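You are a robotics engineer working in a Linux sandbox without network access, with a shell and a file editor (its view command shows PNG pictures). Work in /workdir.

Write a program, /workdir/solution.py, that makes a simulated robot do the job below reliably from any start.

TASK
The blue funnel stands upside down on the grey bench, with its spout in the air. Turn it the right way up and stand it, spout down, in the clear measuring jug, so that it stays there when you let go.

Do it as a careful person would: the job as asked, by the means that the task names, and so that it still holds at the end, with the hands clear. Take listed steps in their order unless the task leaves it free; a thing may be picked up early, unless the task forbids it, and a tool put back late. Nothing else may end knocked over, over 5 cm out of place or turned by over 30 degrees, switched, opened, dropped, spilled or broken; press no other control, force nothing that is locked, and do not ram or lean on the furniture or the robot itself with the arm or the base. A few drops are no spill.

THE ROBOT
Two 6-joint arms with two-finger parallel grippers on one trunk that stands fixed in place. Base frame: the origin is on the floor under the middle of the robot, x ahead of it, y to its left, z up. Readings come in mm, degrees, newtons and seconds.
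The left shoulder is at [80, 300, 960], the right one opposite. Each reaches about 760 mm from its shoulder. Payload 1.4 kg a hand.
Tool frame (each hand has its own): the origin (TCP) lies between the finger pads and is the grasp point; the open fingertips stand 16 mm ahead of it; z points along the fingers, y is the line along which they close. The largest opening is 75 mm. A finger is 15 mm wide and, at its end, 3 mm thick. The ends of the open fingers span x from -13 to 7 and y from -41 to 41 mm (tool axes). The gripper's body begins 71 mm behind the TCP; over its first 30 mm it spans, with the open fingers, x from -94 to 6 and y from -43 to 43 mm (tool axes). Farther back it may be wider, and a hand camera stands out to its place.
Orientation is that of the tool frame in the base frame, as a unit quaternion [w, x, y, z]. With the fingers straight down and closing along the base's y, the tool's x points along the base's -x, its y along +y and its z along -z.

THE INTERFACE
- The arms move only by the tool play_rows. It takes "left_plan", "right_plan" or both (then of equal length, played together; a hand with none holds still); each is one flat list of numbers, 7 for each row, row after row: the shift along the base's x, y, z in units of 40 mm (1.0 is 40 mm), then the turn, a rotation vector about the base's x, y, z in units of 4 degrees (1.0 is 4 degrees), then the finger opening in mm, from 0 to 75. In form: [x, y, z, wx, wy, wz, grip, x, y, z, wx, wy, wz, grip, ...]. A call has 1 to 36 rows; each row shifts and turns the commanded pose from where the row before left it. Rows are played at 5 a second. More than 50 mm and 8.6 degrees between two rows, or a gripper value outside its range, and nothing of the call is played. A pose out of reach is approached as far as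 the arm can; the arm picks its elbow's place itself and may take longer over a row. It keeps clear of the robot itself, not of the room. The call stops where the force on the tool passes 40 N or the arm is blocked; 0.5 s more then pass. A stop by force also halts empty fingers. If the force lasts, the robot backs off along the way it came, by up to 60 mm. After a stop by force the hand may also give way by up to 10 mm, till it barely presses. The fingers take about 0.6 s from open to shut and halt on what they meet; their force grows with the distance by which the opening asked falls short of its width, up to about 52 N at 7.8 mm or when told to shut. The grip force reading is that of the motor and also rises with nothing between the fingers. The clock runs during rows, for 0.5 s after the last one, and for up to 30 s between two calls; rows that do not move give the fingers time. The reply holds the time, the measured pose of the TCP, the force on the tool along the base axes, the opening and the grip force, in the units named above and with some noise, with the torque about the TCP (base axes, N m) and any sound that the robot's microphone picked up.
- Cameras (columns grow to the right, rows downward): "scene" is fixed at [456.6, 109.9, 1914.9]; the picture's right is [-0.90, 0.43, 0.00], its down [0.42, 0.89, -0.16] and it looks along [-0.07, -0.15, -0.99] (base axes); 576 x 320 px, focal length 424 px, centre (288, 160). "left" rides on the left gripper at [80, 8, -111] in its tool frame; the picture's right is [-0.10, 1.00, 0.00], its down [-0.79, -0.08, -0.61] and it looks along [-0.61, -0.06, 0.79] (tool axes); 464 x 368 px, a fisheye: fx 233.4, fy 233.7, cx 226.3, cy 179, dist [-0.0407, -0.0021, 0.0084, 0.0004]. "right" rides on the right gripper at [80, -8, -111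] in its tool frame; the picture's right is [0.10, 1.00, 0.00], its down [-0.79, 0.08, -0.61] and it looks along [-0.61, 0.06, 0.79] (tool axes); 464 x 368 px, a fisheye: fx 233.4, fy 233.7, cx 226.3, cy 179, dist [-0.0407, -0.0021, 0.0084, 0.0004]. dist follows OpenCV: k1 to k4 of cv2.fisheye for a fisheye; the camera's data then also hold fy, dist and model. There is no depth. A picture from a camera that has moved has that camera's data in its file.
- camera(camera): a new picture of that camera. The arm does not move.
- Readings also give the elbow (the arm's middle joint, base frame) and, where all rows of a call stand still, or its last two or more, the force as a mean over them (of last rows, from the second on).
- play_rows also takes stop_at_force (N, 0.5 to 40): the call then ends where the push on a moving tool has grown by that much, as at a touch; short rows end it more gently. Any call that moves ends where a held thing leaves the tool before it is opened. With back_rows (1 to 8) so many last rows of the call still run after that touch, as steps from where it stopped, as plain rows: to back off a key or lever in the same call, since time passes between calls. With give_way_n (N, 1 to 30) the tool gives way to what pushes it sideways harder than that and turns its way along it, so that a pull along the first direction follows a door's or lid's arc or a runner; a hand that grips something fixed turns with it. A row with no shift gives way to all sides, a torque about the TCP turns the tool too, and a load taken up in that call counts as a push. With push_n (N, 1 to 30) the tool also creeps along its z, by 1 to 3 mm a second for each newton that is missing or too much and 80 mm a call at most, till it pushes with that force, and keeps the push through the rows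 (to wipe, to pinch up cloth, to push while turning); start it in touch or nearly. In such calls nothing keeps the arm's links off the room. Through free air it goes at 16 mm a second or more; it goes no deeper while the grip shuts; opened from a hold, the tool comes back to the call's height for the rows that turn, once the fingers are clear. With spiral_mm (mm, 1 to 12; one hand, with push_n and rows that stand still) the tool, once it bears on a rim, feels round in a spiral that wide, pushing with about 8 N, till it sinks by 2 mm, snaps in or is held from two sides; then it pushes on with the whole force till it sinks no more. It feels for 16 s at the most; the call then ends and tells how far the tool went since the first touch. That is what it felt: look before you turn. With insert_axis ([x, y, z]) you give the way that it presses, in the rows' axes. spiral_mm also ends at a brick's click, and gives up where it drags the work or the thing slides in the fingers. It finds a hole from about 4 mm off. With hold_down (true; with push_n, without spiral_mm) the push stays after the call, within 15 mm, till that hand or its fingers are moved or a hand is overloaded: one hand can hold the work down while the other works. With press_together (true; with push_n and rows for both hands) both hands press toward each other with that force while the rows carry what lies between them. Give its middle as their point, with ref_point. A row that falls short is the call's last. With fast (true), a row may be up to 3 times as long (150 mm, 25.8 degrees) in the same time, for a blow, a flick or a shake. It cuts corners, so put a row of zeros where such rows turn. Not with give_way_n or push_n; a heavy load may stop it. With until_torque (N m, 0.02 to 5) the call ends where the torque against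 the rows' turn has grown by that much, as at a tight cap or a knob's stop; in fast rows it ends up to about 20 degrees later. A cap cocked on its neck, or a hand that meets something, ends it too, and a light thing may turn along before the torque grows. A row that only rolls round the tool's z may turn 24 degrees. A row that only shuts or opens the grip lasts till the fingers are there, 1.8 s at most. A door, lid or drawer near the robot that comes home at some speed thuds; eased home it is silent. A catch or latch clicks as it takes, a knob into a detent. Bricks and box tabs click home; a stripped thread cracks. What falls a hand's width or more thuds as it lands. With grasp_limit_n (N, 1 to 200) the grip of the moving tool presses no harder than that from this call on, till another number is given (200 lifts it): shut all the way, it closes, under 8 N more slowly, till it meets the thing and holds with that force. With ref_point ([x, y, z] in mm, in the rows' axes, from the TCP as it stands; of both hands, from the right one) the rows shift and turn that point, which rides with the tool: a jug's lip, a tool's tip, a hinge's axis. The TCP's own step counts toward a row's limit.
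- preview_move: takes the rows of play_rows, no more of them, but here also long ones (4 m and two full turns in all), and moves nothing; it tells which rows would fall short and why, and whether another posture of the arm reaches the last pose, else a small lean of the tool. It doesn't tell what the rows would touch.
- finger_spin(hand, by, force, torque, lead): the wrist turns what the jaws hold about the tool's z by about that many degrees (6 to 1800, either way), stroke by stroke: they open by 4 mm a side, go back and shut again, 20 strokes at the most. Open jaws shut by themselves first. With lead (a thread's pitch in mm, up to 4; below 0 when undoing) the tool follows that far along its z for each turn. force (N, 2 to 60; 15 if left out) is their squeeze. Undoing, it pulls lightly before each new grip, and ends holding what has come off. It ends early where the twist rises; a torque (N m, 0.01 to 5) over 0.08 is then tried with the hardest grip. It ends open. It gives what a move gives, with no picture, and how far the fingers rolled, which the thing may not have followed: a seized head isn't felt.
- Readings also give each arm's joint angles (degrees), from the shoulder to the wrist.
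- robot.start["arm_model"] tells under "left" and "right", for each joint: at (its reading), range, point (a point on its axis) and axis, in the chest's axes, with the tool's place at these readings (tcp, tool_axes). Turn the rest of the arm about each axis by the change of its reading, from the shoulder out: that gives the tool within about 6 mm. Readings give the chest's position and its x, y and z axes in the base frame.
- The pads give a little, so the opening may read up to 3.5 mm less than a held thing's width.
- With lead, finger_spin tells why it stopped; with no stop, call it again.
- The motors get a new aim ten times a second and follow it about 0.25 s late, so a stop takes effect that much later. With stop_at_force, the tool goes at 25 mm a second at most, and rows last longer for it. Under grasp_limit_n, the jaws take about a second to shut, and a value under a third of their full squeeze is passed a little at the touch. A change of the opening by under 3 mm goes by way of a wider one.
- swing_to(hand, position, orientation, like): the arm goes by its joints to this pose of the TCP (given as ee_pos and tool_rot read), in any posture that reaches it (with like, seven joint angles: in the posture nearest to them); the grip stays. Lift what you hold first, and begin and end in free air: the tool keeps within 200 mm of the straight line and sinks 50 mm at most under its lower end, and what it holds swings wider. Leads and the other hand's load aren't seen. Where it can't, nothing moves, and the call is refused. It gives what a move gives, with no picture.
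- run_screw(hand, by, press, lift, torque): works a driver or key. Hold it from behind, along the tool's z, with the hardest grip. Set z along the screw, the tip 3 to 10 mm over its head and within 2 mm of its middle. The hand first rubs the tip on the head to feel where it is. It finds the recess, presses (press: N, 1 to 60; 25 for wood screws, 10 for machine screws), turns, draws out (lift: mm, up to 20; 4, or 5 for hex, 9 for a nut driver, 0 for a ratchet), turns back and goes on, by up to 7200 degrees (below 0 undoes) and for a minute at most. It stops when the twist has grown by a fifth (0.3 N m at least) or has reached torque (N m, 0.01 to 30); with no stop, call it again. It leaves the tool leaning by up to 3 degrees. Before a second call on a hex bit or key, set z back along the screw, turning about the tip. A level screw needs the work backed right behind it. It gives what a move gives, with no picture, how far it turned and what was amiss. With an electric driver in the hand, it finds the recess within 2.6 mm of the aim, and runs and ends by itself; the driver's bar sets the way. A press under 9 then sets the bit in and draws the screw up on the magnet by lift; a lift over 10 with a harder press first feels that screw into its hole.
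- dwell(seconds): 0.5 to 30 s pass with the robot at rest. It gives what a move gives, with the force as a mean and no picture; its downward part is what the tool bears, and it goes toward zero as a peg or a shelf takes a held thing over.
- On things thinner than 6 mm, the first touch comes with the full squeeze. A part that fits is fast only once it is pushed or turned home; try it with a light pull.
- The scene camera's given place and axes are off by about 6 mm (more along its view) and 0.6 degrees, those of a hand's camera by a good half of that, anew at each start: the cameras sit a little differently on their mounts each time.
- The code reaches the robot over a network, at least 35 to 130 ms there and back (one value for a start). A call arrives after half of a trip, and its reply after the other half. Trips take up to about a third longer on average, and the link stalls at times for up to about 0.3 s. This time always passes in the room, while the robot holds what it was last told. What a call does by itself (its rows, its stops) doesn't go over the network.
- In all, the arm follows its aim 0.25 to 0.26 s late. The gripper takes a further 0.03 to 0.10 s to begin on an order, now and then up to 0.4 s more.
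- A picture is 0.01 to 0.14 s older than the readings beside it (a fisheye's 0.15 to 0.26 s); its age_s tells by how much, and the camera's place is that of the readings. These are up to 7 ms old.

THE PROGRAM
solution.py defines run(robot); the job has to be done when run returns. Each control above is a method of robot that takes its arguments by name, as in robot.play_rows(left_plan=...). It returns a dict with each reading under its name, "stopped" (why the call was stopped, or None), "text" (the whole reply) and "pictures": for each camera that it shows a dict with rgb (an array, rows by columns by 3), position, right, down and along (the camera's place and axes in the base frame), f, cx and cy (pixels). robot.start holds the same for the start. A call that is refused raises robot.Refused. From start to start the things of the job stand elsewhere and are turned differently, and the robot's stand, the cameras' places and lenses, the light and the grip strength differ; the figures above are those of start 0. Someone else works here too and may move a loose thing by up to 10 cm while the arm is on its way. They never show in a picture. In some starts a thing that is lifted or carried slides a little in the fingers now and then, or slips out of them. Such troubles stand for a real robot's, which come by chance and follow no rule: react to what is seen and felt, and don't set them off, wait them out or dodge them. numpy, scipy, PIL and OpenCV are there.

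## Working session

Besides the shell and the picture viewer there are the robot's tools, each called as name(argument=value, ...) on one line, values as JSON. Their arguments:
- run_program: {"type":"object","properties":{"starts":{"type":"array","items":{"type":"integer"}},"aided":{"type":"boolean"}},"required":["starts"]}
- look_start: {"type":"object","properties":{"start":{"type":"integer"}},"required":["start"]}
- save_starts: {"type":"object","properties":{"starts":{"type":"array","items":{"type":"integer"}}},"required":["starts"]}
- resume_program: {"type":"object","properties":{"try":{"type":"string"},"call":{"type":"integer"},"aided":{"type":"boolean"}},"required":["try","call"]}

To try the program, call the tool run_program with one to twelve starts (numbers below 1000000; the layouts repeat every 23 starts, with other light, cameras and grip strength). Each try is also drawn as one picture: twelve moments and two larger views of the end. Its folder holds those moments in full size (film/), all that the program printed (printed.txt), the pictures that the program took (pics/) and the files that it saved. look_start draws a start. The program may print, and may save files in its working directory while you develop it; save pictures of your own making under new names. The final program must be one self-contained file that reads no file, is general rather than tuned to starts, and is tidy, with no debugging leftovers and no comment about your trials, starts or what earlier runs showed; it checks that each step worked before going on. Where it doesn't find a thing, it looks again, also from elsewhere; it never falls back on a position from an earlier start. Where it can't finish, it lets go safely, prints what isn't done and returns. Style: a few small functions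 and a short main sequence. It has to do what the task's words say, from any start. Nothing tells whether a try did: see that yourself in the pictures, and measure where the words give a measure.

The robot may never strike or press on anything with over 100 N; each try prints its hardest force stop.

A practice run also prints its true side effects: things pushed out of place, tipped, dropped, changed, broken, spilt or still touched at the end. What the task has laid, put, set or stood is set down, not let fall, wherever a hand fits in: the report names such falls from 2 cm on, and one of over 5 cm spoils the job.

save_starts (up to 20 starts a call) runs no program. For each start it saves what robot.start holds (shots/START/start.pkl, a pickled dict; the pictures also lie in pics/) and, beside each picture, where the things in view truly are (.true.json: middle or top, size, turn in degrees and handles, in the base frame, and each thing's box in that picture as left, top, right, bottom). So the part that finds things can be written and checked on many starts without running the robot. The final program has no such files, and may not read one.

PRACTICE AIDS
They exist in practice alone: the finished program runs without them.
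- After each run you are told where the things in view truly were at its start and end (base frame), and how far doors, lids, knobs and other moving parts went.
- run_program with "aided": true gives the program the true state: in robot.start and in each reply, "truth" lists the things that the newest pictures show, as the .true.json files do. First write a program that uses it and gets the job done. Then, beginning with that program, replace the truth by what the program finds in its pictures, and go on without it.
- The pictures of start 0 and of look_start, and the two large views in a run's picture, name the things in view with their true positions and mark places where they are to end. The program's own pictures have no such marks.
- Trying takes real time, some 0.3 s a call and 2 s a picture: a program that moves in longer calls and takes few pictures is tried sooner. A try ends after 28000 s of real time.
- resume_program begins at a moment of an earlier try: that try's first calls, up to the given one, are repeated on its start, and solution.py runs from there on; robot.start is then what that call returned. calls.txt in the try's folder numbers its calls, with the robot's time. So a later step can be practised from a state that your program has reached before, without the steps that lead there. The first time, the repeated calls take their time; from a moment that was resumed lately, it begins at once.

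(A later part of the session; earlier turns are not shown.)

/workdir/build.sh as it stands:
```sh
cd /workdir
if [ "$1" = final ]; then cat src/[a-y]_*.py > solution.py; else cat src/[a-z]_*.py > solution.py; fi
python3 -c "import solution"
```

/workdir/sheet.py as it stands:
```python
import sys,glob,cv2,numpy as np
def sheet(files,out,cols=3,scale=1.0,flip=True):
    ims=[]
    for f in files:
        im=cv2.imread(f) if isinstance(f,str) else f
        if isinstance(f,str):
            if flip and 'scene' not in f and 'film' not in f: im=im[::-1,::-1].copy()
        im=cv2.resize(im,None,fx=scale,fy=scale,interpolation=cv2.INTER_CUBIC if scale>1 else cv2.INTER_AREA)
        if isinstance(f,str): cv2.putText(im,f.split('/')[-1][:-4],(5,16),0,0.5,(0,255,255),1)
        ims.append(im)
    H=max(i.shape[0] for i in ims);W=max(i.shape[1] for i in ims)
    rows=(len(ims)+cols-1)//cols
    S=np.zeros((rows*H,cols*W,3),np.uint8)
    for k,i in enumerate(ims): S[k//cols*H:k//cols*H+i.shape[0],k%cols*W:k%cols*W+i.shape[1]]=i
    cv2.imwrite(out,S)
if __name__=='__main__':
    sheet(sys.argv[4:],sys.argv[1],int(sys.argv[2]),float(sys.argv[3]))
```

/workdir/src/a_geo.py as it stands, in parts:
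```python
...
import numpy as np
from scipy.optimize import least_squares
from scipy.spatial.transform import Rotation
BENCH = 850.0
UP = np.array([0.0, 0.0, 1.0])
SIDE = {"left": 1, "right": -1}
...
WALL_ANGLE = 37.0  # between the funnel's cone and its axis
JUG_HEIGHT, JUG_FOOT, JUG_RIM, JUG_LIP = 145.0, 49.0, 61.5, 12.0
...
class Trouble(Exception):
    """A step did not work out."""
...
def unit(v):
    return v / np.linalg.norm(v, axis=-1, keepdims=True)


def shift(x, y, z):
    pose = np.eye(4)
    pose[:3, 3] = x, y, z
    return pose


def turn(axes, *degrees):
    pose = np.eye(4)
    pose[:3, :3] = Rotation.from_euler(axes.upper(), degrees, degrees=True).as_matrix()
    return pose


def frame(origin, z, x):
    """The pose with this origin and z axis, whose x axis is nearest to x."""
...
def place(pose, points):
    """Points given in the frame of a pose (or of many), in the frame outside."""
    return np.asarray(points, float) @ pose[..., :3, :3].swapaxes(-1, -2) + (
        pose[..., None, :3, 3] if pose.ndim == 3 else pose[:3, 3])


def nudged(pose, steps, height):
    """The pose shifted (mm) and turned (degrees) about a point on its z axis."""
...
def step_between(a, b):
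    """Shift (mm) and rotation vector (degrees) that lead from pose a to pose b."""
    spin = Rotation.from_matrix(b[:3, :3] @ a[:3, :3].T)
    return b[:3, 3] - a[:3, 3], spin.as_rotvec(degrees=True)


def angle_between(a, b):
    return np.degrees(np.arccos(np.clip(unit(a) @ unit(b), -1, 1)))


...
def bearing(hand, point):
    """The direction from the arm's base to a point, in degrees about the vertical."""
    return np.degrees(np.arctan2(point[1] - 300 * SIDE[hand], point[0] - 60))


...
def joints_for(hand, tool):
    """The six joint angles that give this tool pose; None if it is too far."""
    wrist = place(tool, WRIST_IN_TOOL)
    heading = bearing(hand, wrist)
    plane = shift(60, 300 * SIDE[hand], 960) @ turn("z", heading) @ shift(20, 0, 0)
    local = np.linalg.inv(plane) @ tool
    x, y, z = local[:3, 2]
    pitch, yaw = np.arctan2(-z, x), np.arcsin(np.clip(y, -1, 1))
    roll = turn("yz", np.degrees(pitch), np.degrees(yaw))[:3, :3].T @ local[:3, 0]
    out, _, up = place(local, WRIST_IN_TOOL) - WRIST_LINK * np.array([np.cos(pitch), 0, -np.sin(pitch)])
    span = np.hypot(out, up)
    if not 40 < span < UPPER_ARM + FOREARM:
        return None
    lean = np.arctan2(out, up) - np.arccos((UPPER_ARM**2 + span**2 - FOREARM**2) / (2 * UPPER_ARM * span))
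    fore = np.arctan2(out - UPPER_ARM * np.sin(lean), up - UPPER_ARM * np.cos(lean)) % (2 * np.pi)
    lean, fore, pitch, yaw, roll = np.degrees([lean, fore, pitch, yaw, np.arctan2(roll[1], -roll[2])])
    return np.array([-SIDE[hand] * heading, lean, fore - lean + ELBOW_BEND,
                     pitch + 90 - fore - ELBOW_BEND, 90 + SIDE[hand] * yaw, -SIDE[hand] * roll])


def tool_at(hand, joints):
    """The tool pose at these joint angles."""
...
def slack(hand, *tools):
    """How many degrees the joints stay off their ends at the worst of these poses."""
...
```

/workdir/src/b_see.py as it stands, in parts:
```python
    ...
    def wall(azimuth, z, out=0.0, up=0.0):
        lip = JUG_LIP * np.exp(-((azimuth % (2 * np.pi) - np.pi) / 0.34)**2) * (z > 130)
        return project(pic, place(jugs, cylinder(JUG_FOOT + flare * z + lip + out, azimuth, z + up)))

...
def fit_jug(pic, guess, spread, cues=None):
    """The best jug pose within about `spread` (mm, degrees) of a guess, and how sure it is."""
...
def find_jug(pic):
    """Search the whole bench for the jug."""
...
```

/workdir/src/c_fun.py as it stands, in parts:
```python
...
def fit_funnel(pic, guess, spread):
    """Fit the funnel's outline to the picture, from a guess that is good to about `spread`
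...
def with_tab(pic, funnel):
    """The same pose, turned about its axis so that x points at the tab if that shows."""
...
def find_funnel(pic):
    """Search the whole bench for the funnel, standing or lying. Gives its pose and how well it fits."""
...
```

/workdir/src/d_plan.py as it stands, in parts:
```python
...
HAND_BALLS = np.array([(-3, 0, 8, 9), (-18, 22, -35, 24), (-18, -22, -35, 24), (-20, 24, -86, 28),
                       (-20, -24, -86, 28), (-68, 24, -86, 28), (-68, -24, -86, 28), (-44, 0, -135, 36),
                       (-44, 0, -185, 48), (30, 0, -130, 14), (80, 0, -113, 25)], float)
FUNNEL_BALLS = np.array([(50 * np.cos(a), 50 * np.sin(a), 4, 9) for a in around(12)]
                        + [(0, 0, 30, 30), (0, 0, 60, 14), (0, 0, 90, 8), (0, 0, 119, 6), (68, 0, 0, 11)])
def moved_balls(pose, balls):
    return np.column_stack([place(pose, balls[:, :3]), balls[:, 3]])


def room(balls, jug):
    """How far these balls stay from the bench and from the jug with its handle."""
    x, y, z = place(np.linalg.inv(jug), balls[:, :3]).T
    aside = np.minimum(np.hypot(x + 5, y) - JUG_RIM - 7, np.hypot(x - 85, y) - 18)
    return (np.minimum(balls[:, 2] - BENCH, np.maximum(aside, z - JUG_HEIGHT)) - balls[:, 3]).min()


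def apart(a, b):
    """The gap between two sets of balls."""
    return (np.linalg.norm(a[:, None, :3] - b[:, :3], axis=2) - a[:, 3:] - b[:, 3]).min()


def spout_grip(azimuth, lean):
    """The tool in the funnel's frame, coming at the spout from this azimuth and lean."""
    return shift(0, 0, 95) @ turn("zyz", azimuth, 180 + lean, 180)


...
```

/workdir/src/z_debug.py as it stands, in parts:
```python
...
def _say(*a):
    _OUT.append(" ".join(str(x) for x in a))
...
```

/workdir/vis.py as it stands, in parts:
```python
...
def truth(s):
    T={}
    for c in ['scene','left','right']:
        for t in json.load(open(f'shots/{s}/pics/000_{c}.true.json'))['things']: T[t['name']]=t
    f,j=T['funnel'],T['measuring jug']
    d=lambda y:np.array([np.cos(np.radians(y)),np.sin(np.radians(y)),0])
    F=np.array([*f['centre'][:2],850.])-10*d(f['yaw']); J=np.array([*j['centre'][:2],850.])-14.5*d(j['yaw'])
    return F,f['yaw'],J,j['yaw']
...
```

```bash
cd /workdir && cat > kerr.py <<'EOF'
from dev import *
import sys
u=lambda a:np.array([np.cos(np.radians(a)),np.sin(np.radians(a)),0])
for d in sorted(sum([glob.glob(f'runs/{a}*') for a in sys.argv[1:]],[])):
    LOG,PICS=pickle.load(open(d+'/log.pkl','rb'))
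    out=[]
    for i,p in enumerate(PICS):
        F=[l for l in LOG if l['pic']==i and l['fn'] in('fit_funnel','find_funnel')]
        if not(F and p['truth']): continue
        T={t['name']:t for t in p['truth']}
        if 'funnel' not in T: continue
        e=np.array(T['funnel']['centre'])-place(F[-1]['out'][0],[0,0,62.5])
        out.append(p['name'][0]+'%d/%d'%(np.hypot(*e[:2]),e[2]))
    print(d[5:],*out)
EOF
python3 kerr.py 009 010
```

```text
009_start0 s17/0 l22/-17 l20/-11 l14/-12 l14/-9 l2/-14 r13/-2 r11/-4 r8/-5 r9/-6 r12/13 r8/13 r8/10 r11/10 s7/31
009_start1 s2/0 l10/-2 l12/-4 l15/-5 l15/-4 l6/11 r8/-5 r4/-2 r4/-2 r3/-1 r5/-5 r5/-2 r5/-2 r5/-4 s13/32
009_start2 s2/0 l9/-7 l10/-7 l9/-7 l8/1 r16/-10 r12/-8 r16/-11 r13/-9 r4/0 r2/0 r1/0 r2/-2 s33/49
009_start3 s3/0 l19/-4 l20/-8 l26/-7 l11/14 r11/17 r9/15 r7/15 r7/14 r17/4 r15/5 r15/4 r13/5
009_start4 s9/0 l16/-1 l16/-3 l14/-4 l14/-4 l12/-3 r19/-4 r17/-5 r13/-7 r14/-6 r9/-1 r10/0 r9/1 r9/0 s11/35
009_start5 s6/0 l13/9 l14/6 l14/5 l4/11 r8/-10 r10/-8 r11/-7 r11/-6 r13/-2 r14/-3 r14/-5 r15/-3 s19/49
010_start0 s17/0 l18/-11 l13/-11 l13/-10 l1/-14 r11/-2 r9/-4 r8/-5 r8/-6 r11/14 r7/13 r9/11 r10/11 r11/13 s7/43
010_start10 s15/0 l9/-10 l7/-10 l6/-9 l10/-6 r12/10 r7/10 r6/10 r5/10 r5/14 r7/12 r9/9 r9/8 r9/10 s6/26
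010_start11 s5/0 l9/3 l11/1 l10/1 l0/9 r23/-44 r17/-42 r18/-36 r17/-37 r3/-31 r3/-23
010_start12 s13/0 l14/0 l12/-2 l10/-1 l9/0 r6/17 r5/14 r3/14 r4/14 r13/0 r13/0 r12/-1 r12/0 r12/0 s28/49
010_start13 s22/0 l10/6 l13/1 l15/0 l19/-13 r3/-9 r3/-10 r2/-10 r2/-11 r10/0 r10/1 r9/1 r10/1 r12/2 s10/26
010_start14 s31/0 l26/-28 l33/-26 l24/-28 l24/-23 l18/-33 r14/14 r17/8 r16/5 r17/7 r19/17 r10/19 r6/17 r5/17 r3/18 s15/5
010_start15 s23/0 l20/-10 l17/-11 l17/-10 l6/8 r13/18 r10/17 r10/16 r11/16 r16/4 r16/4 r15/3 r15/2 r14/5 s25/31
010_start3 s3/0 l19/-5 l20/-8 l25/-7 l11/14 r11/16 r10/14 r7/14 r8/15 r17/4 r15/6 r15/5 r14/4 r12/6 s17/1
010_start6 s19/0 l5/-5 l7/-7 l6/-5 l2/6 r24/-23 r24/-21 r25/-21 r23/-19 r18/-22 r16/-18 r16/-14 r14/-14 r12/-17 s14/19
010_start7 s5/0 l10/6 l12/3 l13/3 l15/11 r12/10 r9/9 r8/8 r11/9 r15/-3 r15/0 r15/1 r14/1 r13/4 s19/20
010_start8 s19/0 l22/-3 l18/-1 l16/-2 l16/-2 l14/-5 r8/-23 r8/-23 r7/-23 r8/-23 r15/-20 r21/-12 r19/-7 r20/-8 r25/-11 s24/39
010_start9 s15/0 l8/17 l10/13 l13/11 l2/11 r9/23 r6/20 r6/19 r5/20 r13/24 r13/18 r14/14 r13/13 r14/16 s18/46
```

```bash
cd /workdir && cp -r src src_v1 && python3 - <<'EOF'
s=open('src/d_plan.py').read()
head=s[:s.index('def spout_grip')]
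open('src/d_plan.py','w').write(head+'''def spout_grip(azimuth, lean, roll=0):
    """The tool in the funnel's frame, coming at the spout from this azimuth and lean."""
    return shift(0, 0, 95) @ turn("zyz", azimuth, 180 + lean, 180 + roll)


def rim_grip(azimuth, roll=0):
    """The tool in the funnel's frame, astride the rim at this azimuth and along the wall."""
    return turn("z", azimuth) @ shift(57.5, 0, 3) @ turn("yz", -WALL_ANGLE, roll - 90)


def by_rim(held):
    return inv(held)[2, 3] < 40


def backed(tool, distance):
    return tool @ shift(0, 0, -distance)


def joint_path(hand, first, last, rise):
    """Tool poses from the first joint angles to the last, arched up by `rise`; None if out of reach."""
    middle = joints_for(hand, shift(0, 0, rise) @ tool_at(hand, (first + last) / 2))
    if middle is None:
        return None
    arch = middle - (first + last) / 2
    return [tool_at(hand, first + s * (last - first) + 4 * s * (1 - s) * arch) for s in np.linspace(0, 1, 25)]


def bench_merit(hand, tool, jug):
    """How well a hand can work at this pose on the bench; below zero if it cannot."""
    reach = slack(hand, tool, backed(tool, 60), shift(0, 0, 50) @ tool) - 5
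    if reach < 0:
        return reach
    clear = min(room(moved_balls(pose, HAND_BALLS), jug) for pose in (tool, backed(tool, 60))) + 5
    if clear < 0:
        return clear
    twist = np.abs(joints_for(hand, tool)[4:] - [90, 0]).sum()
    return 60 + min(reach, 15) + min(clear, 45) - 0.1 * twist - 0.3 * angle_between(tool[:3, 2], -UP)


def plan_pick(funnel, jug):
    """The hand and the grip with which to take the funnel from the bench."""
    rim = [rim_grip(*way) for way in product(range(40, 330, 10), (0, 180))]
    spout = [spout_grip(*way) for way in product(range(0, 360, 10), (40, 50, 60, 70, 80))]
    steep = [spout_grip(*way) for way in product(range(0, 360, 15), (70, 85, 100, 115), (0, 180))]
    for hand, grips in (("right", rim), ("left", spout), ("left", rim + steep), ("right", spout + steep)):
        merits = [bench_merit(hand, funnel @ grip, jug) for grip in grips]
        if max(merits) > 0:
            return hand, grips[np.argmax(merits)]
    raise Trouble("the funnel is out of reach")


def rim_merit(funnel, azimuth, other_hand, jug):
    """How well the right hand can take the held-out funnel at this azimuth from its tab."""
    poses = [backed(funnel @ rim_grip(azimuth), distance) for distance in (0, 100)]
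    balls = np.vstack([moved_balls(pose, HAND_BALLS) for pose in poses])
    off_tab = abs((azimuth + 180) % 360 - 180) - 35
    return min(slack("right", *poses), off_tab, (room(balls, jug) - 20) / 2,
               apart(balls, moved_balls(other_hand, HAND_BALLS)) - 10)


def plan_hand_over(held, jug):
    """Where the left hand should hold out the funnel, and at which azimuth to take its rim."""
    grip = inv(held)
    options = [(0, None, None)]
    for heading, tilt, spin in product((85, 100, 115), (0, 15), range(70, 180, 15)):
        facing = spin - np.degrees(np.arctan2(-grip[1, 2], -grip[0, 2]))
        funnel = shift(520, 70, 1120) @ turn("zyz", heading, 90 + tilt, facing)
        reach = slack("left", funnel @ grip, backed(funnel @ grip, 70))
        if reach > 5:
            options += [(min(reach, rim_merit(funnel, azimuth - facing, funnel @ grip, jug)), funnel, azimuth - facing)
                        for azimuth in range(30, 150, 10)]
    _, funnel, azimuth = max(options, key=lambda option: option[0])
    if funnel is None:
        raise Trouble("there is no way to hand the funnel over as it is held")
    return funnel, azimuth


def over_jug(jug, held, heading, back, height, tilt):
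    """The tool pose, pointing along `heading`, that holds the funnel's mouth `height` above the jug's rim,
    `back` toward the hand, and with its far side raised by `tilt`."""
    grip = inv(held)
    mouth = frame(place(jug, [0, 0, JUG_HEIGHT]), jug[:3, 2], turn("z", heading + 180)[:3, 0])
    spin = -np.degrees(np.arctan2(grip[1, 3], grip[0, 3]))
    return mouth @ shift(back, 0, height) @ turn("yxz", tilt, 180, spin) @ grip


def plan_seating(hand, held, jug):
    """Three tool poses: high over the jug, with the spout in it, and where to let go. The last is as
    low as the fingertips allow and past the middle, as the opening finger draws the funnel back."""
    straight = bearing(hand, jug[:3, 3])
    tips = list(product((-13, 7), (-6, 6), (16,)))
    options = []
    for aside, tilt in product(range(-40, 41, 10), (0, 6, 12, 18, 24)):
        low = JUG_HEIGHT + 10 - place(over_jug(np.eye(4), held, 0, 0, 0, tilt), tips)[:, 2].min()
        stages = (45, 180, 42), (10, 60, max(12, tilt + 6)), (-9, low, tilt)
        poses = [over_jug(jug, held, straight + aside, *stage) for stage in stages]
        reach = slack(hand, *poses, backed(poses[-1], 15))
        options.append((min(reach, 8) - 0.05 * abs(aside) - 0.2 * tilt, poses))
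    return max(options, key=lambda option: option[0])[1]
''')
s=open('src/a_geo.py').read()
s=s.replace('from scipy.optimize','from numpy.linalg import inv, norm\nfrom scipy.optimize')
open('src/a_geo.py','w').write(s)
import glob
for f in glob.glob('src/[a-y]_*.py'):
    s=open(f).read(); open(f,'w').write(s.replace('np.linalg.inv(','inv(').replace('np.linalg.norm(','norm('))
EOF
cat > src/e_arm.py <<'EOF'


# ------------------------------------------------------------------ moving

class Arms:
    """The robot with its latest readings, what each hand holds and where the jug was last seen."""

    def __init__(self, robot):
        self.robot = robot
        self.reading = robot.start
        self.opening = {hand: 75.0 for hand in SIDE}
        self.held = {}  # for a hand that holds the funnel, the funnel's pose in its tool frame
        self.jug = shift(5000, 0, BENCH)

    def tool(self, hand):
        w, x, y, z = self.reading[hand + "_tool_rot"]
        pose = shift(*self.reading[hand + "_ee_pos"])
        pose[:3, :3] = Rotation.from_quat([x, y, z, w]).as_matrix()
        return pose

    def look(self, camera):
        return self.robot.camera(camera=camera)["pictures"][camera]

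    def play(self, hand, steps, openings=None):
        """Play steps of (shift, turn); two more rows stand still so that the hand settles."""
        openings = [self.opening[hand]] * len(steps) if openings is None else openings
        self.opening[hand] = openings[-1]
        rows = [[*(move / 40), *(spin / 4), opening] for (move, spin), opening in zip(steps, openings)]
        rows += [[0] * 6 + [openings[-1]]] * 2
        for k in range(0, len(rows), 36):
            self.reading = self.robot.play_rows(**{hand + "_plan": np.ravel(rows[k:k + 36]).tolist()})
            if self.reading["stopped"]:
                raise Trouble(f"the {hand} hand was stopped: {self.reading['stopped']}")

    def grip(self, hand, opening):
        self.play(hand, np.zeros((3, 2, 3)), [opening] * 3)

    def follow(self, hand, path, speed):
        """Go along a path of poses at about `speed` mm/s, easing in and out."""
        steps = np.array([np.r_[step_between(a, b)] for a, b in zip(path, path[1:])])
        effort = np.maximum(norm(steps[:, :3], axis=1), 5.2 * norm(steps[:, 3:], axis=1))
        count = int(np.ceil(effort.max() * len(steps) / (speed / 5))) + 1
        marks = (1 - np.cos(np.linspace(0, np.pi, count + 1))) / 2 * len(steps)
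        index = np.minimum(marks.astype(int), len(steps) - 1)
        poses = [nudged(path[k], steps[k] * (mark - k), 0) for k, mark in zip(index, marks)]
        self.play(hand, [step_between(a, b) for a, b in zip(poses, poses[1:])])

    def move_by(self, hand, offset, speed=60):
        self.follow(hand, [self.tool(hand), shift(*offset) @ self.tool(hand)], speed)

    def back_off(self, hand, distance):
        self.move_by(hand, -distance * self.tool(hand)[:3, 2])

    def go(self, hand, goal, speed=60):
        """A short straight move, made good where the soft joints fall short."""
        if slack(hand, goal) < -2:
            raise Trouble(f"the {hand} hand cannot reach there")
        for _ in range(3):
            self.follow(hand, [self.tool(hand), goal], speed)
            move, spin = step_between(self.tool(hand), goal)
            if norm(move) < 2 and norm(spin) < 1.5:
                break

    def travel(self, hand, goal):
        """A long move by the joints, arched as far as needed to pass well clear of the bench and the jug."""
        if slack(hand, goal) < -2:
            raise Trouble(f"the {hand} hand cannot reach there")
        balls = HAND_BALLS
        if hand in self.held:
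            balls = np.vstack([balls, moved_balls(self.held[hand], FUNNEL_BALLS)])

        def clearance(path):
            rooms = [room(moved_balls(pose, balls), self.jug) for pose in path]
            return min(min(rooms) - min(rooms[0], rooms[-1], 75), 0) + min(slack(hand, *path[3:-3]), 0)

        first = np.delete(self.reading[hand + "_joint angles"], 2)
        paths = [joint_path(hand, first, joints_for(hand, goal), rise) for rise in range(0, 150, 20)]
        self.follow(hand, max(filter(None, paths), key=clearance), 130)

    def park(self, hand):
        """Take the hand off the bench and out of the scene camera's way."""
        goal = shift(270, 390 * SIDE[hand], 1020) @ turn("y", 150)
        if norm(step_between(self.tool(hand), goal)[0]) > 25:
            self.travel(hand, goal)
EOF
cat > src/f_steps.py <<'EOF'


# ----------------------------------------------------------------- looking

ROUGH = np.array([25, 25, 25, 5, 5, 5])
FINE = np.array([8, 8, 8, 2, 2, 2])
IN_JUG = shift(0, 0, JUG_HEIGHT + 9) @ turn("y", 180)


def distance(a, b):
    return norm(a[:3, 3] - b[:3, 3])


def lookout(hand, point):
    """A tool pose from which the hand's camera sees the things around this point."""
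    poses = [shift(*point) @ turn("zy", bearing(hand, point), slope) @ shift(-reach, 0, 0)
             @ turn("y", 110) @ shift(-80, 0, 111) for reach, slope in ((305, 38), (340, 30), (390, 24))]
    return max(poses, key=lambda pose: min(slack(hand, pose), 8))


def search(arms, find, good, name):
    """Look over the bench with one camera after the other until `find` gives a good fit."""
    for hand in SIDE:
        arms.park(hand)
    for camera in ("scene", "left", "right", "scene"):
        pic = arms.look(camera)
        pose, fit = find(pic)
        if np.all(np.array(fit) > good):
            return pose, pic
    raise Trouble(f"no camera shows the {name}")


def see_funnel(arms, hand, guess, spread=FINE):
    """The funnel near a guess, by the hand's camera, and the picture."""
    pic = arms.look(hand)
    funnel, fit = fit_funnel(pic, guess, spread)
    if fit < 0.55:
        funnel, fit = max((funnel, fit), fit_funnel(pic, guess, ROUGH * [1, 1, 1, 3, 3, 3]), key=lambda f: f[1])
    if fit < 0.45:
        raise Trouble(f"the {hand} camera does not show the funnel where it should be")
    return funnel, pic


def check_hold(arms, hand):
    """Make sure that the hand still holds the funnel and note how. Gives the picture."""
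    if arms.reading[hand + "_opening"] < 2:
        raise Trouble(f"the funnel is not in the {hand} hand")
    funnel, pic = see_funnel(arms, hand, arms.tool(hand) @ arms.held[hand])
    arms.held[hand] = inv(arms.tool(hand)) @ funnel
    return pic


def tab_checked(pic, funnel):
    turned, seen = with_tab(pic, funnel)
    return turned if seen > 0.5 else funnel


# --------------------------------------------------------------- the steps

def survey(arms):
    funnel, pic = search(arms, find_funnel, 0.75, "funnel")
    arms.jug = search(arms, find_jug, (0.3, 0.05), "jug")[0]
    for hand in SIDE: find_funnel(p := arms.look(hand)); find_jug(p)
    return tab_checked(pic, funnel)


def take(arms, hand, funnel, grip):
    """Go in by the hand's own camera and shut the fingers on the funnel."""
    for gap in (60, 30):
        arms.go(hand, backed(funnel @ grip, gap))
        seen, _ = see_funnel(arms, hand, funnel)
        if distance(seen, funnel) > 25:
            raise Trouble("the funnel has moved")
        funnel = seen
    arms.opening[hand] = 40
    arms.go(hand, funnel @ grip, 40)
    arms.grip(hand, 0)
    held = inv(arms.tool(hand)) @ see_funnel(arms, hand, arms.tool(hand) @ inv(grip))[0]
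    _say("!take", (held @ grip)[:3, 3], arms.reading[hand + "_opening"])
    if not 2 < arms.reading[hand + "_opening"] < 20 or np.any(np.abs((held @ grip)[:3, 3]) > [14, 12, 8]):
        raise Trouble(f"the {hand} hand did not get a good hold of the funnel")
    arms.held[hand] = held


def pick_up(arms, funnel):
    hand, grip = plan_pick(funnel, arms.jug)
    arms.travel(hand, lookout(hand, place(funnel, [0, 0, 50])))
    seen, pic = see_funnel(arms, hand, funnel, ROUGH)
    if distance(seen, funnel) > 65:
        raise Trouble("the funnel has moved")
    arms.travel(hand, backed(seen @ grip, 80))
    take(arms, hand, seen, grip)
    arms.move_by(hand, 50 * UP)
    check_hold(arms, hand)
    return hand


def hand_over(arms):
    """Pass the funnel from the left hand, which has its spout, to the right, which takes its rim."""
    funnel, azimuth = plan_hand_over(arms.held["left"], arms.jug)
    arms.travel("left", funnel @ inv(arms.held["left"]))
    check_hold(arms, "left")
    funnel = arms.tool("left") @ arms.held["left"]
    arms.travel("right", backed(funnel @ rim_grip(azimuth), 105))
    funnel = tab_checked(*see_funnel(arms, "right", funnel, ROUGH)[::-1])
    azimuth = max(range(0, 360, 10), key=lambda a: rim_merit(funnel, a, funnel @ inv(arms.held["left"]), arms.jug))
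    take(arms, "right", funnel, rim_grip(azimuth))
    del arms.held["left"]
    arms.grip("left", 75)
    arms.back_off("left", 70)
    arms.park("left")
    check_hold(arms, "right")


def see_jug(arms, hand, spread):
    """Check the hold and the jug by the hand's camera. Tells how far the jug is from where it was thought."""
    jug, fit = fit_jug(check_hold(arms, hand), arms.jug, np.array(spread))
    if fit[0] < 0.12 or fit[1] < 0.06:
        return np.inf
    off, arms.jug = distance(jug @ IN_JUG, arms.jug @ IN_JUG), jug
    return off


def hover_over_jug(arms, hand):
    for _ in range(5):
        arms.travel(hand, plan_seating(hand, arms.held[hand], arms.jug)[0])
        off = see_jug(arms, hand, [25, 25, 20, 3, 3, 15])
        if off < 20:
            return
        if off == np.inf:
            arms.jug = search(arms, find_jug, (0.3, 0.05), "jug")[0]
    raise Trouble("the jug is not found under the hand")


def lower_into_jug(arms, hand):
    for _ in range(3):
        hover_over_jug(arms, hand)
        for stage in (1, 2, 2):
            arms.go(hand, plan_seating(hand, arms.held[hand], arms.jug)[stage], 40)
            if see_jug(arms, hand, [5, 5, 4, 1, 1, 2]) > 15:
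                break
        else:
            return
        arms.go(hand, over_jug(arms.jug, arms.held[hand], bearing(hand, arms.jug[:3, 3]), 45, 180, 42))
    raise Trouble("the funnel could not be lined up with the jug")


def release(arms, hand):
    """Open the fingers while the hand rises, so that the outer one slides out over the jug's rim."""
    funnel = arms.tool(hand) @ arms.held.pop(hand)
    _say("before", (inv(frame(arms.jug[:3, 3], arms.jug[:3, 2], funnel[:3, 3] - arms.tool(hand)[:3, 3])) @ funnel)[:3, 3], angle_between(arms.jug[:3, 2], -funnel[:3, 2]))
    outward = unit((arms.tool(hand)[:3, 3] - funnel[:3, 3]) * [1, 1, 0])
    arms.play(hand, [(-2.4 * arms.tool(hand)[:3, 2], np.zeros(3))] * 7, [0, 14, 22, 30, 38, 46, 50])
    arms.move_by(hand, 45 * outward + 25 * UP, 40)
    funnel, _ = see_funnel(arms, hand, arms.jug @ IN_JUG, np.array([8, 8, 8, 6, 6, 6]))
    _say("after", (inv(arms.jug) @ funnel)[:3, 3], angle_between(arms.jug[:3, 2], -funnel[:3, 2]))
    arms.park(hand)
    fit_funnel(arms.look("scene"), funnel, ROUGH)


def run(robot):
    arms = Arms(robot)
    for _ in range(3):
        try:
            hand = pick_up(arms, survey(arms))
            if not by_rim(arms.held[hand]):
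                hand_over(arms)
            lower_into_jug(arms, "right")
            return release(arms, "right")
        except Trouble as trouble:
            _say("!trouble", trouble)
            print(trouble)
            arms.held = {hand: held for hand, held in arms.held.items() if arms.reading[hand + "_opening"] > 2}
            if arms.held:
                return
            for hand in SIDE:
                arms.grip(hand, 75)
                arms.back_off(hand, 50)
EOF
sh build.sh; cat t11.py
```

```text
from dev import *
import time
for s in range(23):
    F,y,J,jy=truth(s); f=shift(*F)@turn('z',y); j=shift(*J)@turn('z',jy); t=time.time()
    g=plan_pick('left',f,j); lo=lookout('left',place(f,[0,0,50])); H,az=plan_hand_over(np.linalg.inv(g)); held=np.linalg.inv(rim_grip(az))
    b=bearing('right',J)
    sl=[[slack('right',over_jug(j,held,b+h,st)) for st in(HOVER,ENTER,SEAT)] for h in(-20,0,20)]
    print(s,round(angle_between(g[:3,2],-UP)),lo[:3,3].round(),round(slack('left',lo)),joints_for('left',H@g).round(),joints_for('right',H@rim_grip(az)).round(),round(rim_merit(H,az,H@g)),np.round(sl).astype(int).ravel(),round(time.time()-t,1))
print(joints_for('left',parked('left')))
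```

```bash
cd /workdir && cat > t11.py <<'EOF'
from dev import *
import time
for s in range(23):
    F,y,J,jy=truth(s); f=shift(*F)@turn('z',y); j=shift(*J)@turn('z',jy); t=time.time()
    h,g=plan_pick(f,j); t1=time.time()-t; lo=lookout('left',place(f,[0,0,50])); H,az=plan_hand_over(inv(g),j); t2=time.time()-t-t1; held=inv(rim_grip(az))
    P=plan_seating('right',held,j)
    print(s,h,round(angle_between(g[:3,2],-UP)),lo[:3,3].round(),round(slack('left',lo)),joints_for('left',H@g).round(),joints_for('right',H@rim_grip(az)).round(),round(rim_merit(H,az,H@g,j)),[round(slack('right',p)) for p in P],round(angle_between((P[2]@held)[:3,2],-UP)),round(t1,1),round(t2,1),round(time.time()-t-t1-t2,1))
EOF
python3 t11.py
```

```text
0 left 40 [ 386.  205. 1036.] 35 [ -1.   6. 125. -45.  49.  89.] [31. 22. 69. 21. 56. 12.] 37 [30, 34, 34] 0 0.1 0.1 0.0
1 left 40 [ 376.  198. 1036.] 35 [ -1.   6. 125. -45.  49.  89.] [ 34.  13. 112. -42.  60.  -5.] 30 [29, 32, 20] 0 0.1 0.1 0.0
2 left 40 [ 392.  269. 1036.] 35 [ -1.   6. 125. -45.  49.  89.] [31. 22. 69. 21. 56. 12.] 30 [30, 34, 34] 0 0.1 0.1 0.0
3 left 50 [ 538.  161. 1036.] 24 [-2. 18. 81. 36. 45. 84.] [ 42.  12. 113. -41.  83.  -7.] 39 [29, 32, 33] 0 0.1 0.1 0.0
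4 left 40 [ 391.  204. 1036.] 35 [ -1.   6. 125. -45.  49.  89.] [ 33.  11. 105. -26.  60.   0.] 31 [30, 34, 34] 0 0.1 0.1 0.0
5 left 40 [ 368.  227. 1036.] 34 [ -1.   6. 125. -45.  49.  89.] [ 34.  13. 112. -42.  60.  -5.] 35 [30, 32, 33] 0 0.1 0.1 0.0
6 left 40 [ 340.  156. 1036.] 34 [ -1.   6. 125. -45.  49.  89.] [ 34.  13. 112. -42.  60.  -5.] 33 [30, 35, 35] 0 0.1 0.1 0.0
7 left 40 [ 438.  115. 1036.] 33 [ -1.   6. 125. -45.  49.  89.] [ 34.  13. 112. -42.  60.  -5.] 30 [30, 33, 34] 0 0.1 0.1 0.0
8 left 40 [ 447.  231. 1036.] 34 [-3. 24. 76. 38. 34. 80.] [ 42.  15. 117. -55.  82. -15.] 25 [30, 33, 33] 0 0.1 0.1 0.0
9 left 40 [ 418.  211. 1036.] 35 [ -1.   6. 125. -45.  49.  89.] [31. 22. 69. 21. 56. 12.] 37 [30, 33, 34] 0 0.1 0.1 0.0
10 left 40 [ 449.  256. 1036.] 34 [ -1.   6. 125. -45.  49.  89.] [31. 22. 69. 21. 56. 12.] 37 [30, 33, 33] 0 0.1 0.1 0.0
11 left 50 [ 528.  159. 1036.] 25 [-2. 18. 81. 36. 45. 84.] [ 42.  12. 113. -41.  83.  -7.] 39 [29, 32, 33] 0 0.0 0.1 0.0
12 left 40 [ 470.  134. 1036.] 32 [ -1.   6. 125. -45.  49.  89.] [ 34.  13. 112. -42.  60.  -5.] 41 [29, 32, 15] 0 0.1 0.1 0.0
13 left 40 [ 357.   92. 1036.] 35 [ -1.   6. 125. -45.  49.  89.] [32. 16. 84.  5. 58.  9.] 34 [31, 35, 35] 0 0.1 0.1 0.0
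14 left 40 [ 364.  201. 1036.] 34 [ -1.   6. 125. -45.  49.  89.] [31. 22. 69. 21. 56. 12.] 30 [30, 33, 34] 0 0.1 0.1 0.0
15 left 40 [ 417.  212. 1036.] 35 [-3. 24. 76. 38. 34. 80.] [37. 18. 75. 15. 76. 20.] 35 [31, 35, 35] 0 0.1 0.1 0.0
16 left 40 [ 403.  169. 1036.] 35 [-3. 24. 76. 38. 34. 80.] [ 42.  12. 113. -41.  83.  -7.] 39 [30, 33, 33] 0 0.1 0.1 0.0
17 left 40 [ 363.  240. 1036.] 34 [ -1.   6. 125. -45.  49.  89.] [31. 22. 69. 21. 56. 12.] 37 [31, 35, 35] 0 0.1 0.1 0.0
18 left 40 [ 350.  236. 1036.] 33 [ -1.   6. 125. -45.  49.  89.] [ 34.  13. 112. -42.  60.  -5.] 41 [29, 32, 33] 0 0.1 0.1 0.0
19 left 40 [ 368.  218. 1036.] 34 [ -1.   6. 125. -45.  49.  89.] [ 33.  11. 105. -26.  60.   0.] 28 [30, 34, 34] 0 0.1 0.1 0.0
20 left 40 [ 426.  153. 1036.] 34 [-3. 24. 76. 38. 34. 80.] [ 42.  15. 117. -55.  82. -15.] 25 [30, 32, 33] 0 0.1 0.1 0.0
21 left 40 [ 462.  118. 1036.] 32 [ -1.   6. 125. -45.  49.  89.] [ 34.  13. 112. -42.  60.  -5.] 40 [30, 33, 34] 0 0.1 0.1 0.0
22 left 40 [ 400.  164. 1036.] 35 [ -1.   6. 125. -45.  49.  89.] [ 34.  13. 112. -42.  60.  -5.] 29 [30, 34, 34] 0 0.1 0.1 0.0
```

run_program(starts=[11,14,7,16,17,18,19,20,21,22,23,24], aided=true)

```text
start 11: the program ran to its end; ended at 131 s after 76 calls; force stops 0; side effects: none; picture: runs/021_start11/film.png
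truly, at the start (base frame, mm): funnel middle [635.0, 116.0, 912.0], turned -103.0 degrees; measuring jug middle [615.0, -170.0, 922.0], turned -176.0 degrees; steel coupon middle [820.0, 210.0, 851.0], turned 174.0 degrees
truly, at the end (base frame, mm): funnel middle [643.0, -155.0, 943.0], turned 82.0 degrees; measuring jug middle [616.0, -170.0, 922.0], turned -176.0 degrees
truly, parts that move: safety drawer slides from 0 (shut) to 400 (open) mm: 0 at the start, 0 to 0 on the way, 0 at the end
the funnel has moved

start 14: the program ran to its end; ended at 106 s after 59 calls; force stops 0; side effects: none; picture: runs/021_start14/film.png
truly, at the start (base frame, mm): funnel middle [466.0, 174.0, 912.0], turned 127.0 degrees; measuring jug middle [507.0, -84.0, 922.0], turned -90.0 degrees; steel coupon middle [720.0, 210.0, 851.0], turned 174.0 degrees; steel coupon middle [740.0, 90.0, 851.0], turned -175.0 degrees
truly, at the end (base frame, mm): funnel middle [509.0, -77.0, 943.0], turned -88.0 degrees; measuring jug middle [508.0, -78.0, 922.0], turned -95.0 degrees
truly, parts that move: safety drawer slides from 0 (shut) to 400 (open) mm: 0 at the start, 0 to 0 on the way, 0 at the end

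start 7: the program ran to its end; ended at 126 s after 71 calls; force stops 0; side effects: none; picture: runs/021_start7/film.png
truly, at the start (base frame, mm): funnel middle [536.0, 56.0, 912.0], turned -115.0 degrees; measuring jug middle [551.0, -161.0, 922.0], turned 78.0 degrees; steel coupon middle [770.0, 260.0, 851.0], turned 174.0 degrees; steel coupon middle [790.0, 140.0, 851.0], turned -175.0 degrees
truly, at the end (base frame, mm): funnel middle [552.0, -167.0, 943.0], turned 82.0 degrees; measuring jug middle [551.0, -161.0, 922.0], turned 78.0 degrees
the funnel has moved

start 16: the program ran to its end; ended at 97 s after 56 calls; force stops 0; side effects: none; picture: runs/021_start16/film.png
truly, at the start (base frame, mm): funnel middle [499.0, 128.0, 912.0], turned -175.0 degrees; measuring jug middle [574.0, -126.0, 922.0], turned 11.0 degrees; steel coupon middle [770.0, 210.0, 851.0], turned 174.0 degrees; safety drawer middle [758.0, 172.0, 734.0], slid to 0.0 (shut 0.0, open 400.0); steel coupon middle [790.0, 90.0, 851.0], turned -175.0 degrees
truly, at the end (base frame, mm): funnel middle [553.0, -120.0, 943.0], turned 119.0 degrees; measuring jug middle [574.0, -126.0, 922.0], turned 11.0 degrees
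truly, parts that move: safety drawer slides from 0 (shut) to 400 (open) mm: 0 at the start, 0 to 0 on the way, 0 at the end

start 17: the program ran to its end; ended at 96 s after 56 calls; force stops 0; side effects: none; picture: runs/021_start17/film.png
truly, at the start (base frame, mm): funnel middle [480.0, 209.0, 912.0], turned -56.0 degrees; measuring jug middle [469.0, -148.0, 922.0], turned 129.0 degrees; steel coupon middle [720.0, 260.0, 851.0], turned 174.0 degrees; steel coupon middle [740.0, 140.0, 851.0], turned -175.0 degrees
truly, at the end (base frame, mm): funnel middle [467.0, -155.0, 940.0], turned 99.0 degrees; measuring jug middle [469.0, -148.0, 922.0], turned 129.0 degrees

start 18: the program ran to its end; ended at 103 s after 60 calls; force stops 0; side effects: none; picture: runs/021_start18/film.png
truly, at the start (base frame, mm): funnel middle [465.0, 202.0, 912.0], turned -69.0 degrees; measuring jug middle [638.0, -166.0, 922.0], turned 86.0 degrees; steel coupon middle [770.0, 210.0, 851.0], turned 174.0 degrees; steel coupon middle [790.0, 90.0, 851.0], turned -175.0 degrees
truly, at the end (base frame, mm): funnel middle [664.0, -172.0, 942.0], turned 51.0 degrees; measuring jug middle [638.0, -167.0, 922.0], turned 87.0 degrees

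start 19: the program ran to its end; ended at 93 s after 52 calls; force stops 0; side effects: none; picture: runs/021_start19/film.png
truly, at the start (base frame, mm): funnel middle [488.0, 191.0, 912.0], turned 12.0 degrees; measuring jug middle [537.0, -209.0, 922.0], turned -34.0 degrees; steel coupon middle [770.0, 210.0, 851.0], turned 174.0 degrees; steel coupon middle [790.0, 90.0, 851.0], turned -175.0 degrees
truly, at the end (base frame, mm): funnel middle [533.0, -206.0, 943.0], turned -44.0 degrees; measuring jug middle [537.0, -209.0, 922.0], turned -34.0 degrees

start 20: the program ran to its end; ended at 93 s after 54 calls; force stops 0; side effects: none; picture: runs/021_start20/film.png
truly, at the start (base frame, mm): funnel middle [522.0, 113.0, 912.0], turned 168.0 degrees; measuring jug middle [562.0, -78.0, 922.0], turned -141.0 degrees; steel coupon middle [770.0, 260.0, 851.0], turned 174.0 degrees; safety drawer middle [758.0, 222.0, 734.0], slid to 0.0 (shut 0.0, open 400.0); steel coupon middle [790.0, 140.0, 851.0], turned -175.0 degrees
truly, at the end (base frame, mm): funnel middle [560.0, -69.0, 943.0], turned 146.0 degrees; measuring jug middle [559.0, -80.0, 922.0], turned -141.0 degrees
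truly, parts that move: safety drawer slides from 0 (shut) to 400 (open) mm: 0 at the start, 0 to 0 on the way, 0 at the end

start 21: the program ran to its end; ended at 97 s after 55 calls; force stops 0; side effects: none; picture: runs/021_start21/film.png
truly, at the start (base frame, mm): funnel middle [558.0, 64.0, 912.0], turned -138.0 degrees; measuring jug middle [555.0, -223.0, 922.0], turned 75.0 degrees; steel coupon middle [770.0, 210.0, 851.0], turned 174.0 degrees; safety drawer middle [758.0, 172.0, 734.0], slid to 0.0 (shut 0.0, open 400.0); steel coupon middle [790.0, 90.0, 851.0], turned -175.0 degrees
truly, at the end (base frame, mm): funnel middle [540.0, -229.0, 942.0], turned 96.0 degrees; measuring jug middle [550.0, -224.0, 922.0], turned 75.0 degrees
truly, parts that move: safety drawer slides from 0 (shut) to 400 (open) mm: 0 at the start, 0 to 0 on the way, 0 at the end

start 22: the program ran to its end; ended at 123 s after 69 calls; force stops 0; side effects: none; picture: runs/021_start22/film.png
truly, at the start (base frame, mm): funnel middle [502.0, 112.0, 912.0], turned -111.0 degrees; measuring jug middle [526.0, -246.0, 922.0], turned -72.0 degrees; steel coupon middle [720.0, 210.0, 851.0], turned 174.0 degrees; steel coupon middle [740.0, 90.0, 851.0], turned -175.0 degrees
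truly, at the end (base frame, mm): funnel middle [526.0, -225.0, 942.0], turned 117.0 degrees; measuring jug middle [526.0, -245.0, 922.0], turned -73.0 degrees
truly, parts that move: safety drawer slides from 0 (shut) to 400 (open) mm: 0 at the start, 0 to 0 on the way, 0 at the end
the funnel has moved

start 23: the program ran to its end; ended at 101 s after 56 calls; force stops 0; side effects: none; picture: runs/021_start23/film.png
truly, at the start (base frame, mm): funnel middle [503.0, 179.0, 912.0], turned 37.0 degrees; measuring jug middle [495.0, -115.0, 922.0], turned 105.0 degrees; steel coupon middle [720.0, 260.0, 851.0], turned 174.0 degrees; steel coupon middle [740.0, 140.0, 851.0], turned -175.0 degrees
truly, at the end (base frame, mm): funnel middle [509.0, -134.0, 943.0], turned -32.0 degrees; measuring jug middle [495.0, -115.0, 922.0], turned 105.0 degrees
truly, parts that move: safety drawer slides from 0 (shut) to 400 (open) mm: 0 at the start, 0 to 0 on the way, 0 at the end

start 24: the program ran to its end; ended at 101 s after 60 calls; force stops 0; side effects: none; picture: runs/021_start24/film.png
truly, at the start (base frame, mm): funnel middle [477.0, 156.0, 912.0], turned -135.0 degrees; measuring jug middle [698.0, -158.0, 922.0], turned 52.0 degrees; steel coupon middle [770.0, 160.0, 851.0], turned 174.0 degrees; safety drawer middle [758.0, 122.0, 734.0], slid to 0.0 (shut 0.0, open 400.0)
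truly, at the end (base frame, mm): funnel middle [698.0, -157.0, 942.0], turned 122.0 degrees; measuring jug middle [698.0, -159.0, 922.0], turned 52.0 degrees
truly, parts that move: safety drawer slides from 0 (shut) to 400 (open) mm: 0 at the start, 0 to 0 on the way, 0 at the end
```

```bash
cd /workdir && python3 summ.py 021
```

```text
021_start7 true tilt [2, 2, 2] !trouble the funnel has moved !take [-4.3 -0.5 5.7] 16.4 !take [-5.5 -0. -4.9] 5.6 before [ 8.6 0.5 179.3] 0.4 after [ 0.3 -0.9 154.2] 3.9
021_start11 true tilt [2, 8, 8] !trouble the funnel has moved !take [-4.2 -0.8 5.3] 16.2 !take [-3.7 2.3 -3.5] 7.8 before [ 9.6 -3.2 186. ] 0.4 after [ -5.8 -0.1 158. ] 9.9
021_start14 true tilt [3, 2, 2] !take [ 2.6 -0.7 2.7] 15.5 !take [-7. 1.6 -2. ] 6.3 before [ 11. -1.7 173.6] 1.1 after [ 2.2 -1.6 151. ] 1.7
021_start16 true tilt [2, 1, 1] !take [0.3 0. 0.8] 16.3 !take [-10.5 3.6 -0.7] 7.9 before [ 12.3 -0.5 170.6] 0.4 after [ 2.3 1. 153.6] 1.8
021_start17 true tilt [9, 9, 9] !take [-0.4 1. -0.2] 16.3 !take [ 1.4 2.9 -0.5] 7.8 before [ 8.3 -2.6 157. ] 0.8 after [ -2. 1.4 155. ] 6.7
021_start18 true tilt [5, 18, 18] !take [ 1.5 -2.4 0.6] 14.7 !take [-2.3 1.1 -2.9] 6.7 before [ 8.9 -0.6 183.2] 6.0 after [ -3.7 -3.7 154.2] 17.5
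021_start19 true tilt [2, 1, 1] !take [ 1.7 -1.3 0.8] 15.2 !take [-4. 5.8 -2.1] 8.0 before [ 9.1 0.8 175.3] 0.7 after [ -2.1 2.9 150.1] 2.8
021_start20 true tilt [3, 3, 3] !take [-0.3 -1.9 -0.3] 15.8 !take [-9.8 4.2 -3.8] 5.7 before [ 8.3 -1.8 175.6] 0.2 after [ 4.7 -0.4 154.3] 0.8
021_start21 true tilt [3, 3, 3] !take [ 0.3 -2.5 0.9] 16.1 !take [-4.9 5.4 -2. ] 7.8 before [ 11.1 -1.4 171.2] 0.4 after [ -5.7 8. 149.7] 2.0
021_start22 true tilt [2, 7, 7] !trouble the funnel has moved !take [ 3.9 -3.7 -0.8] 14.3 !take [-4.7 -0.5 0.9] 8.2 before [ 7.3 -2.4 171.5] 0.4 after [ -0.3 -0.3 155.5] 8.5
021_start23 true tilt [3, 1, 1] !take [ 1.6 -6.1 0.7] 15.7 !take [-4.3 -2. -3.5] 6.6 before [ 8.5 -2.6 177.8] 0.4 after [ -3. 1.1 155. ] 4.1
021_start24 true tilt [11, 12, 12] !take [ 0.5 -0.9 -0.1] 16.6 !take [-4.8 2.3 -4.2] 6.8 before [ 5.5 0.1 200.8] 13.3 after [ -0.9 -0.2 155.2] 14.6
```

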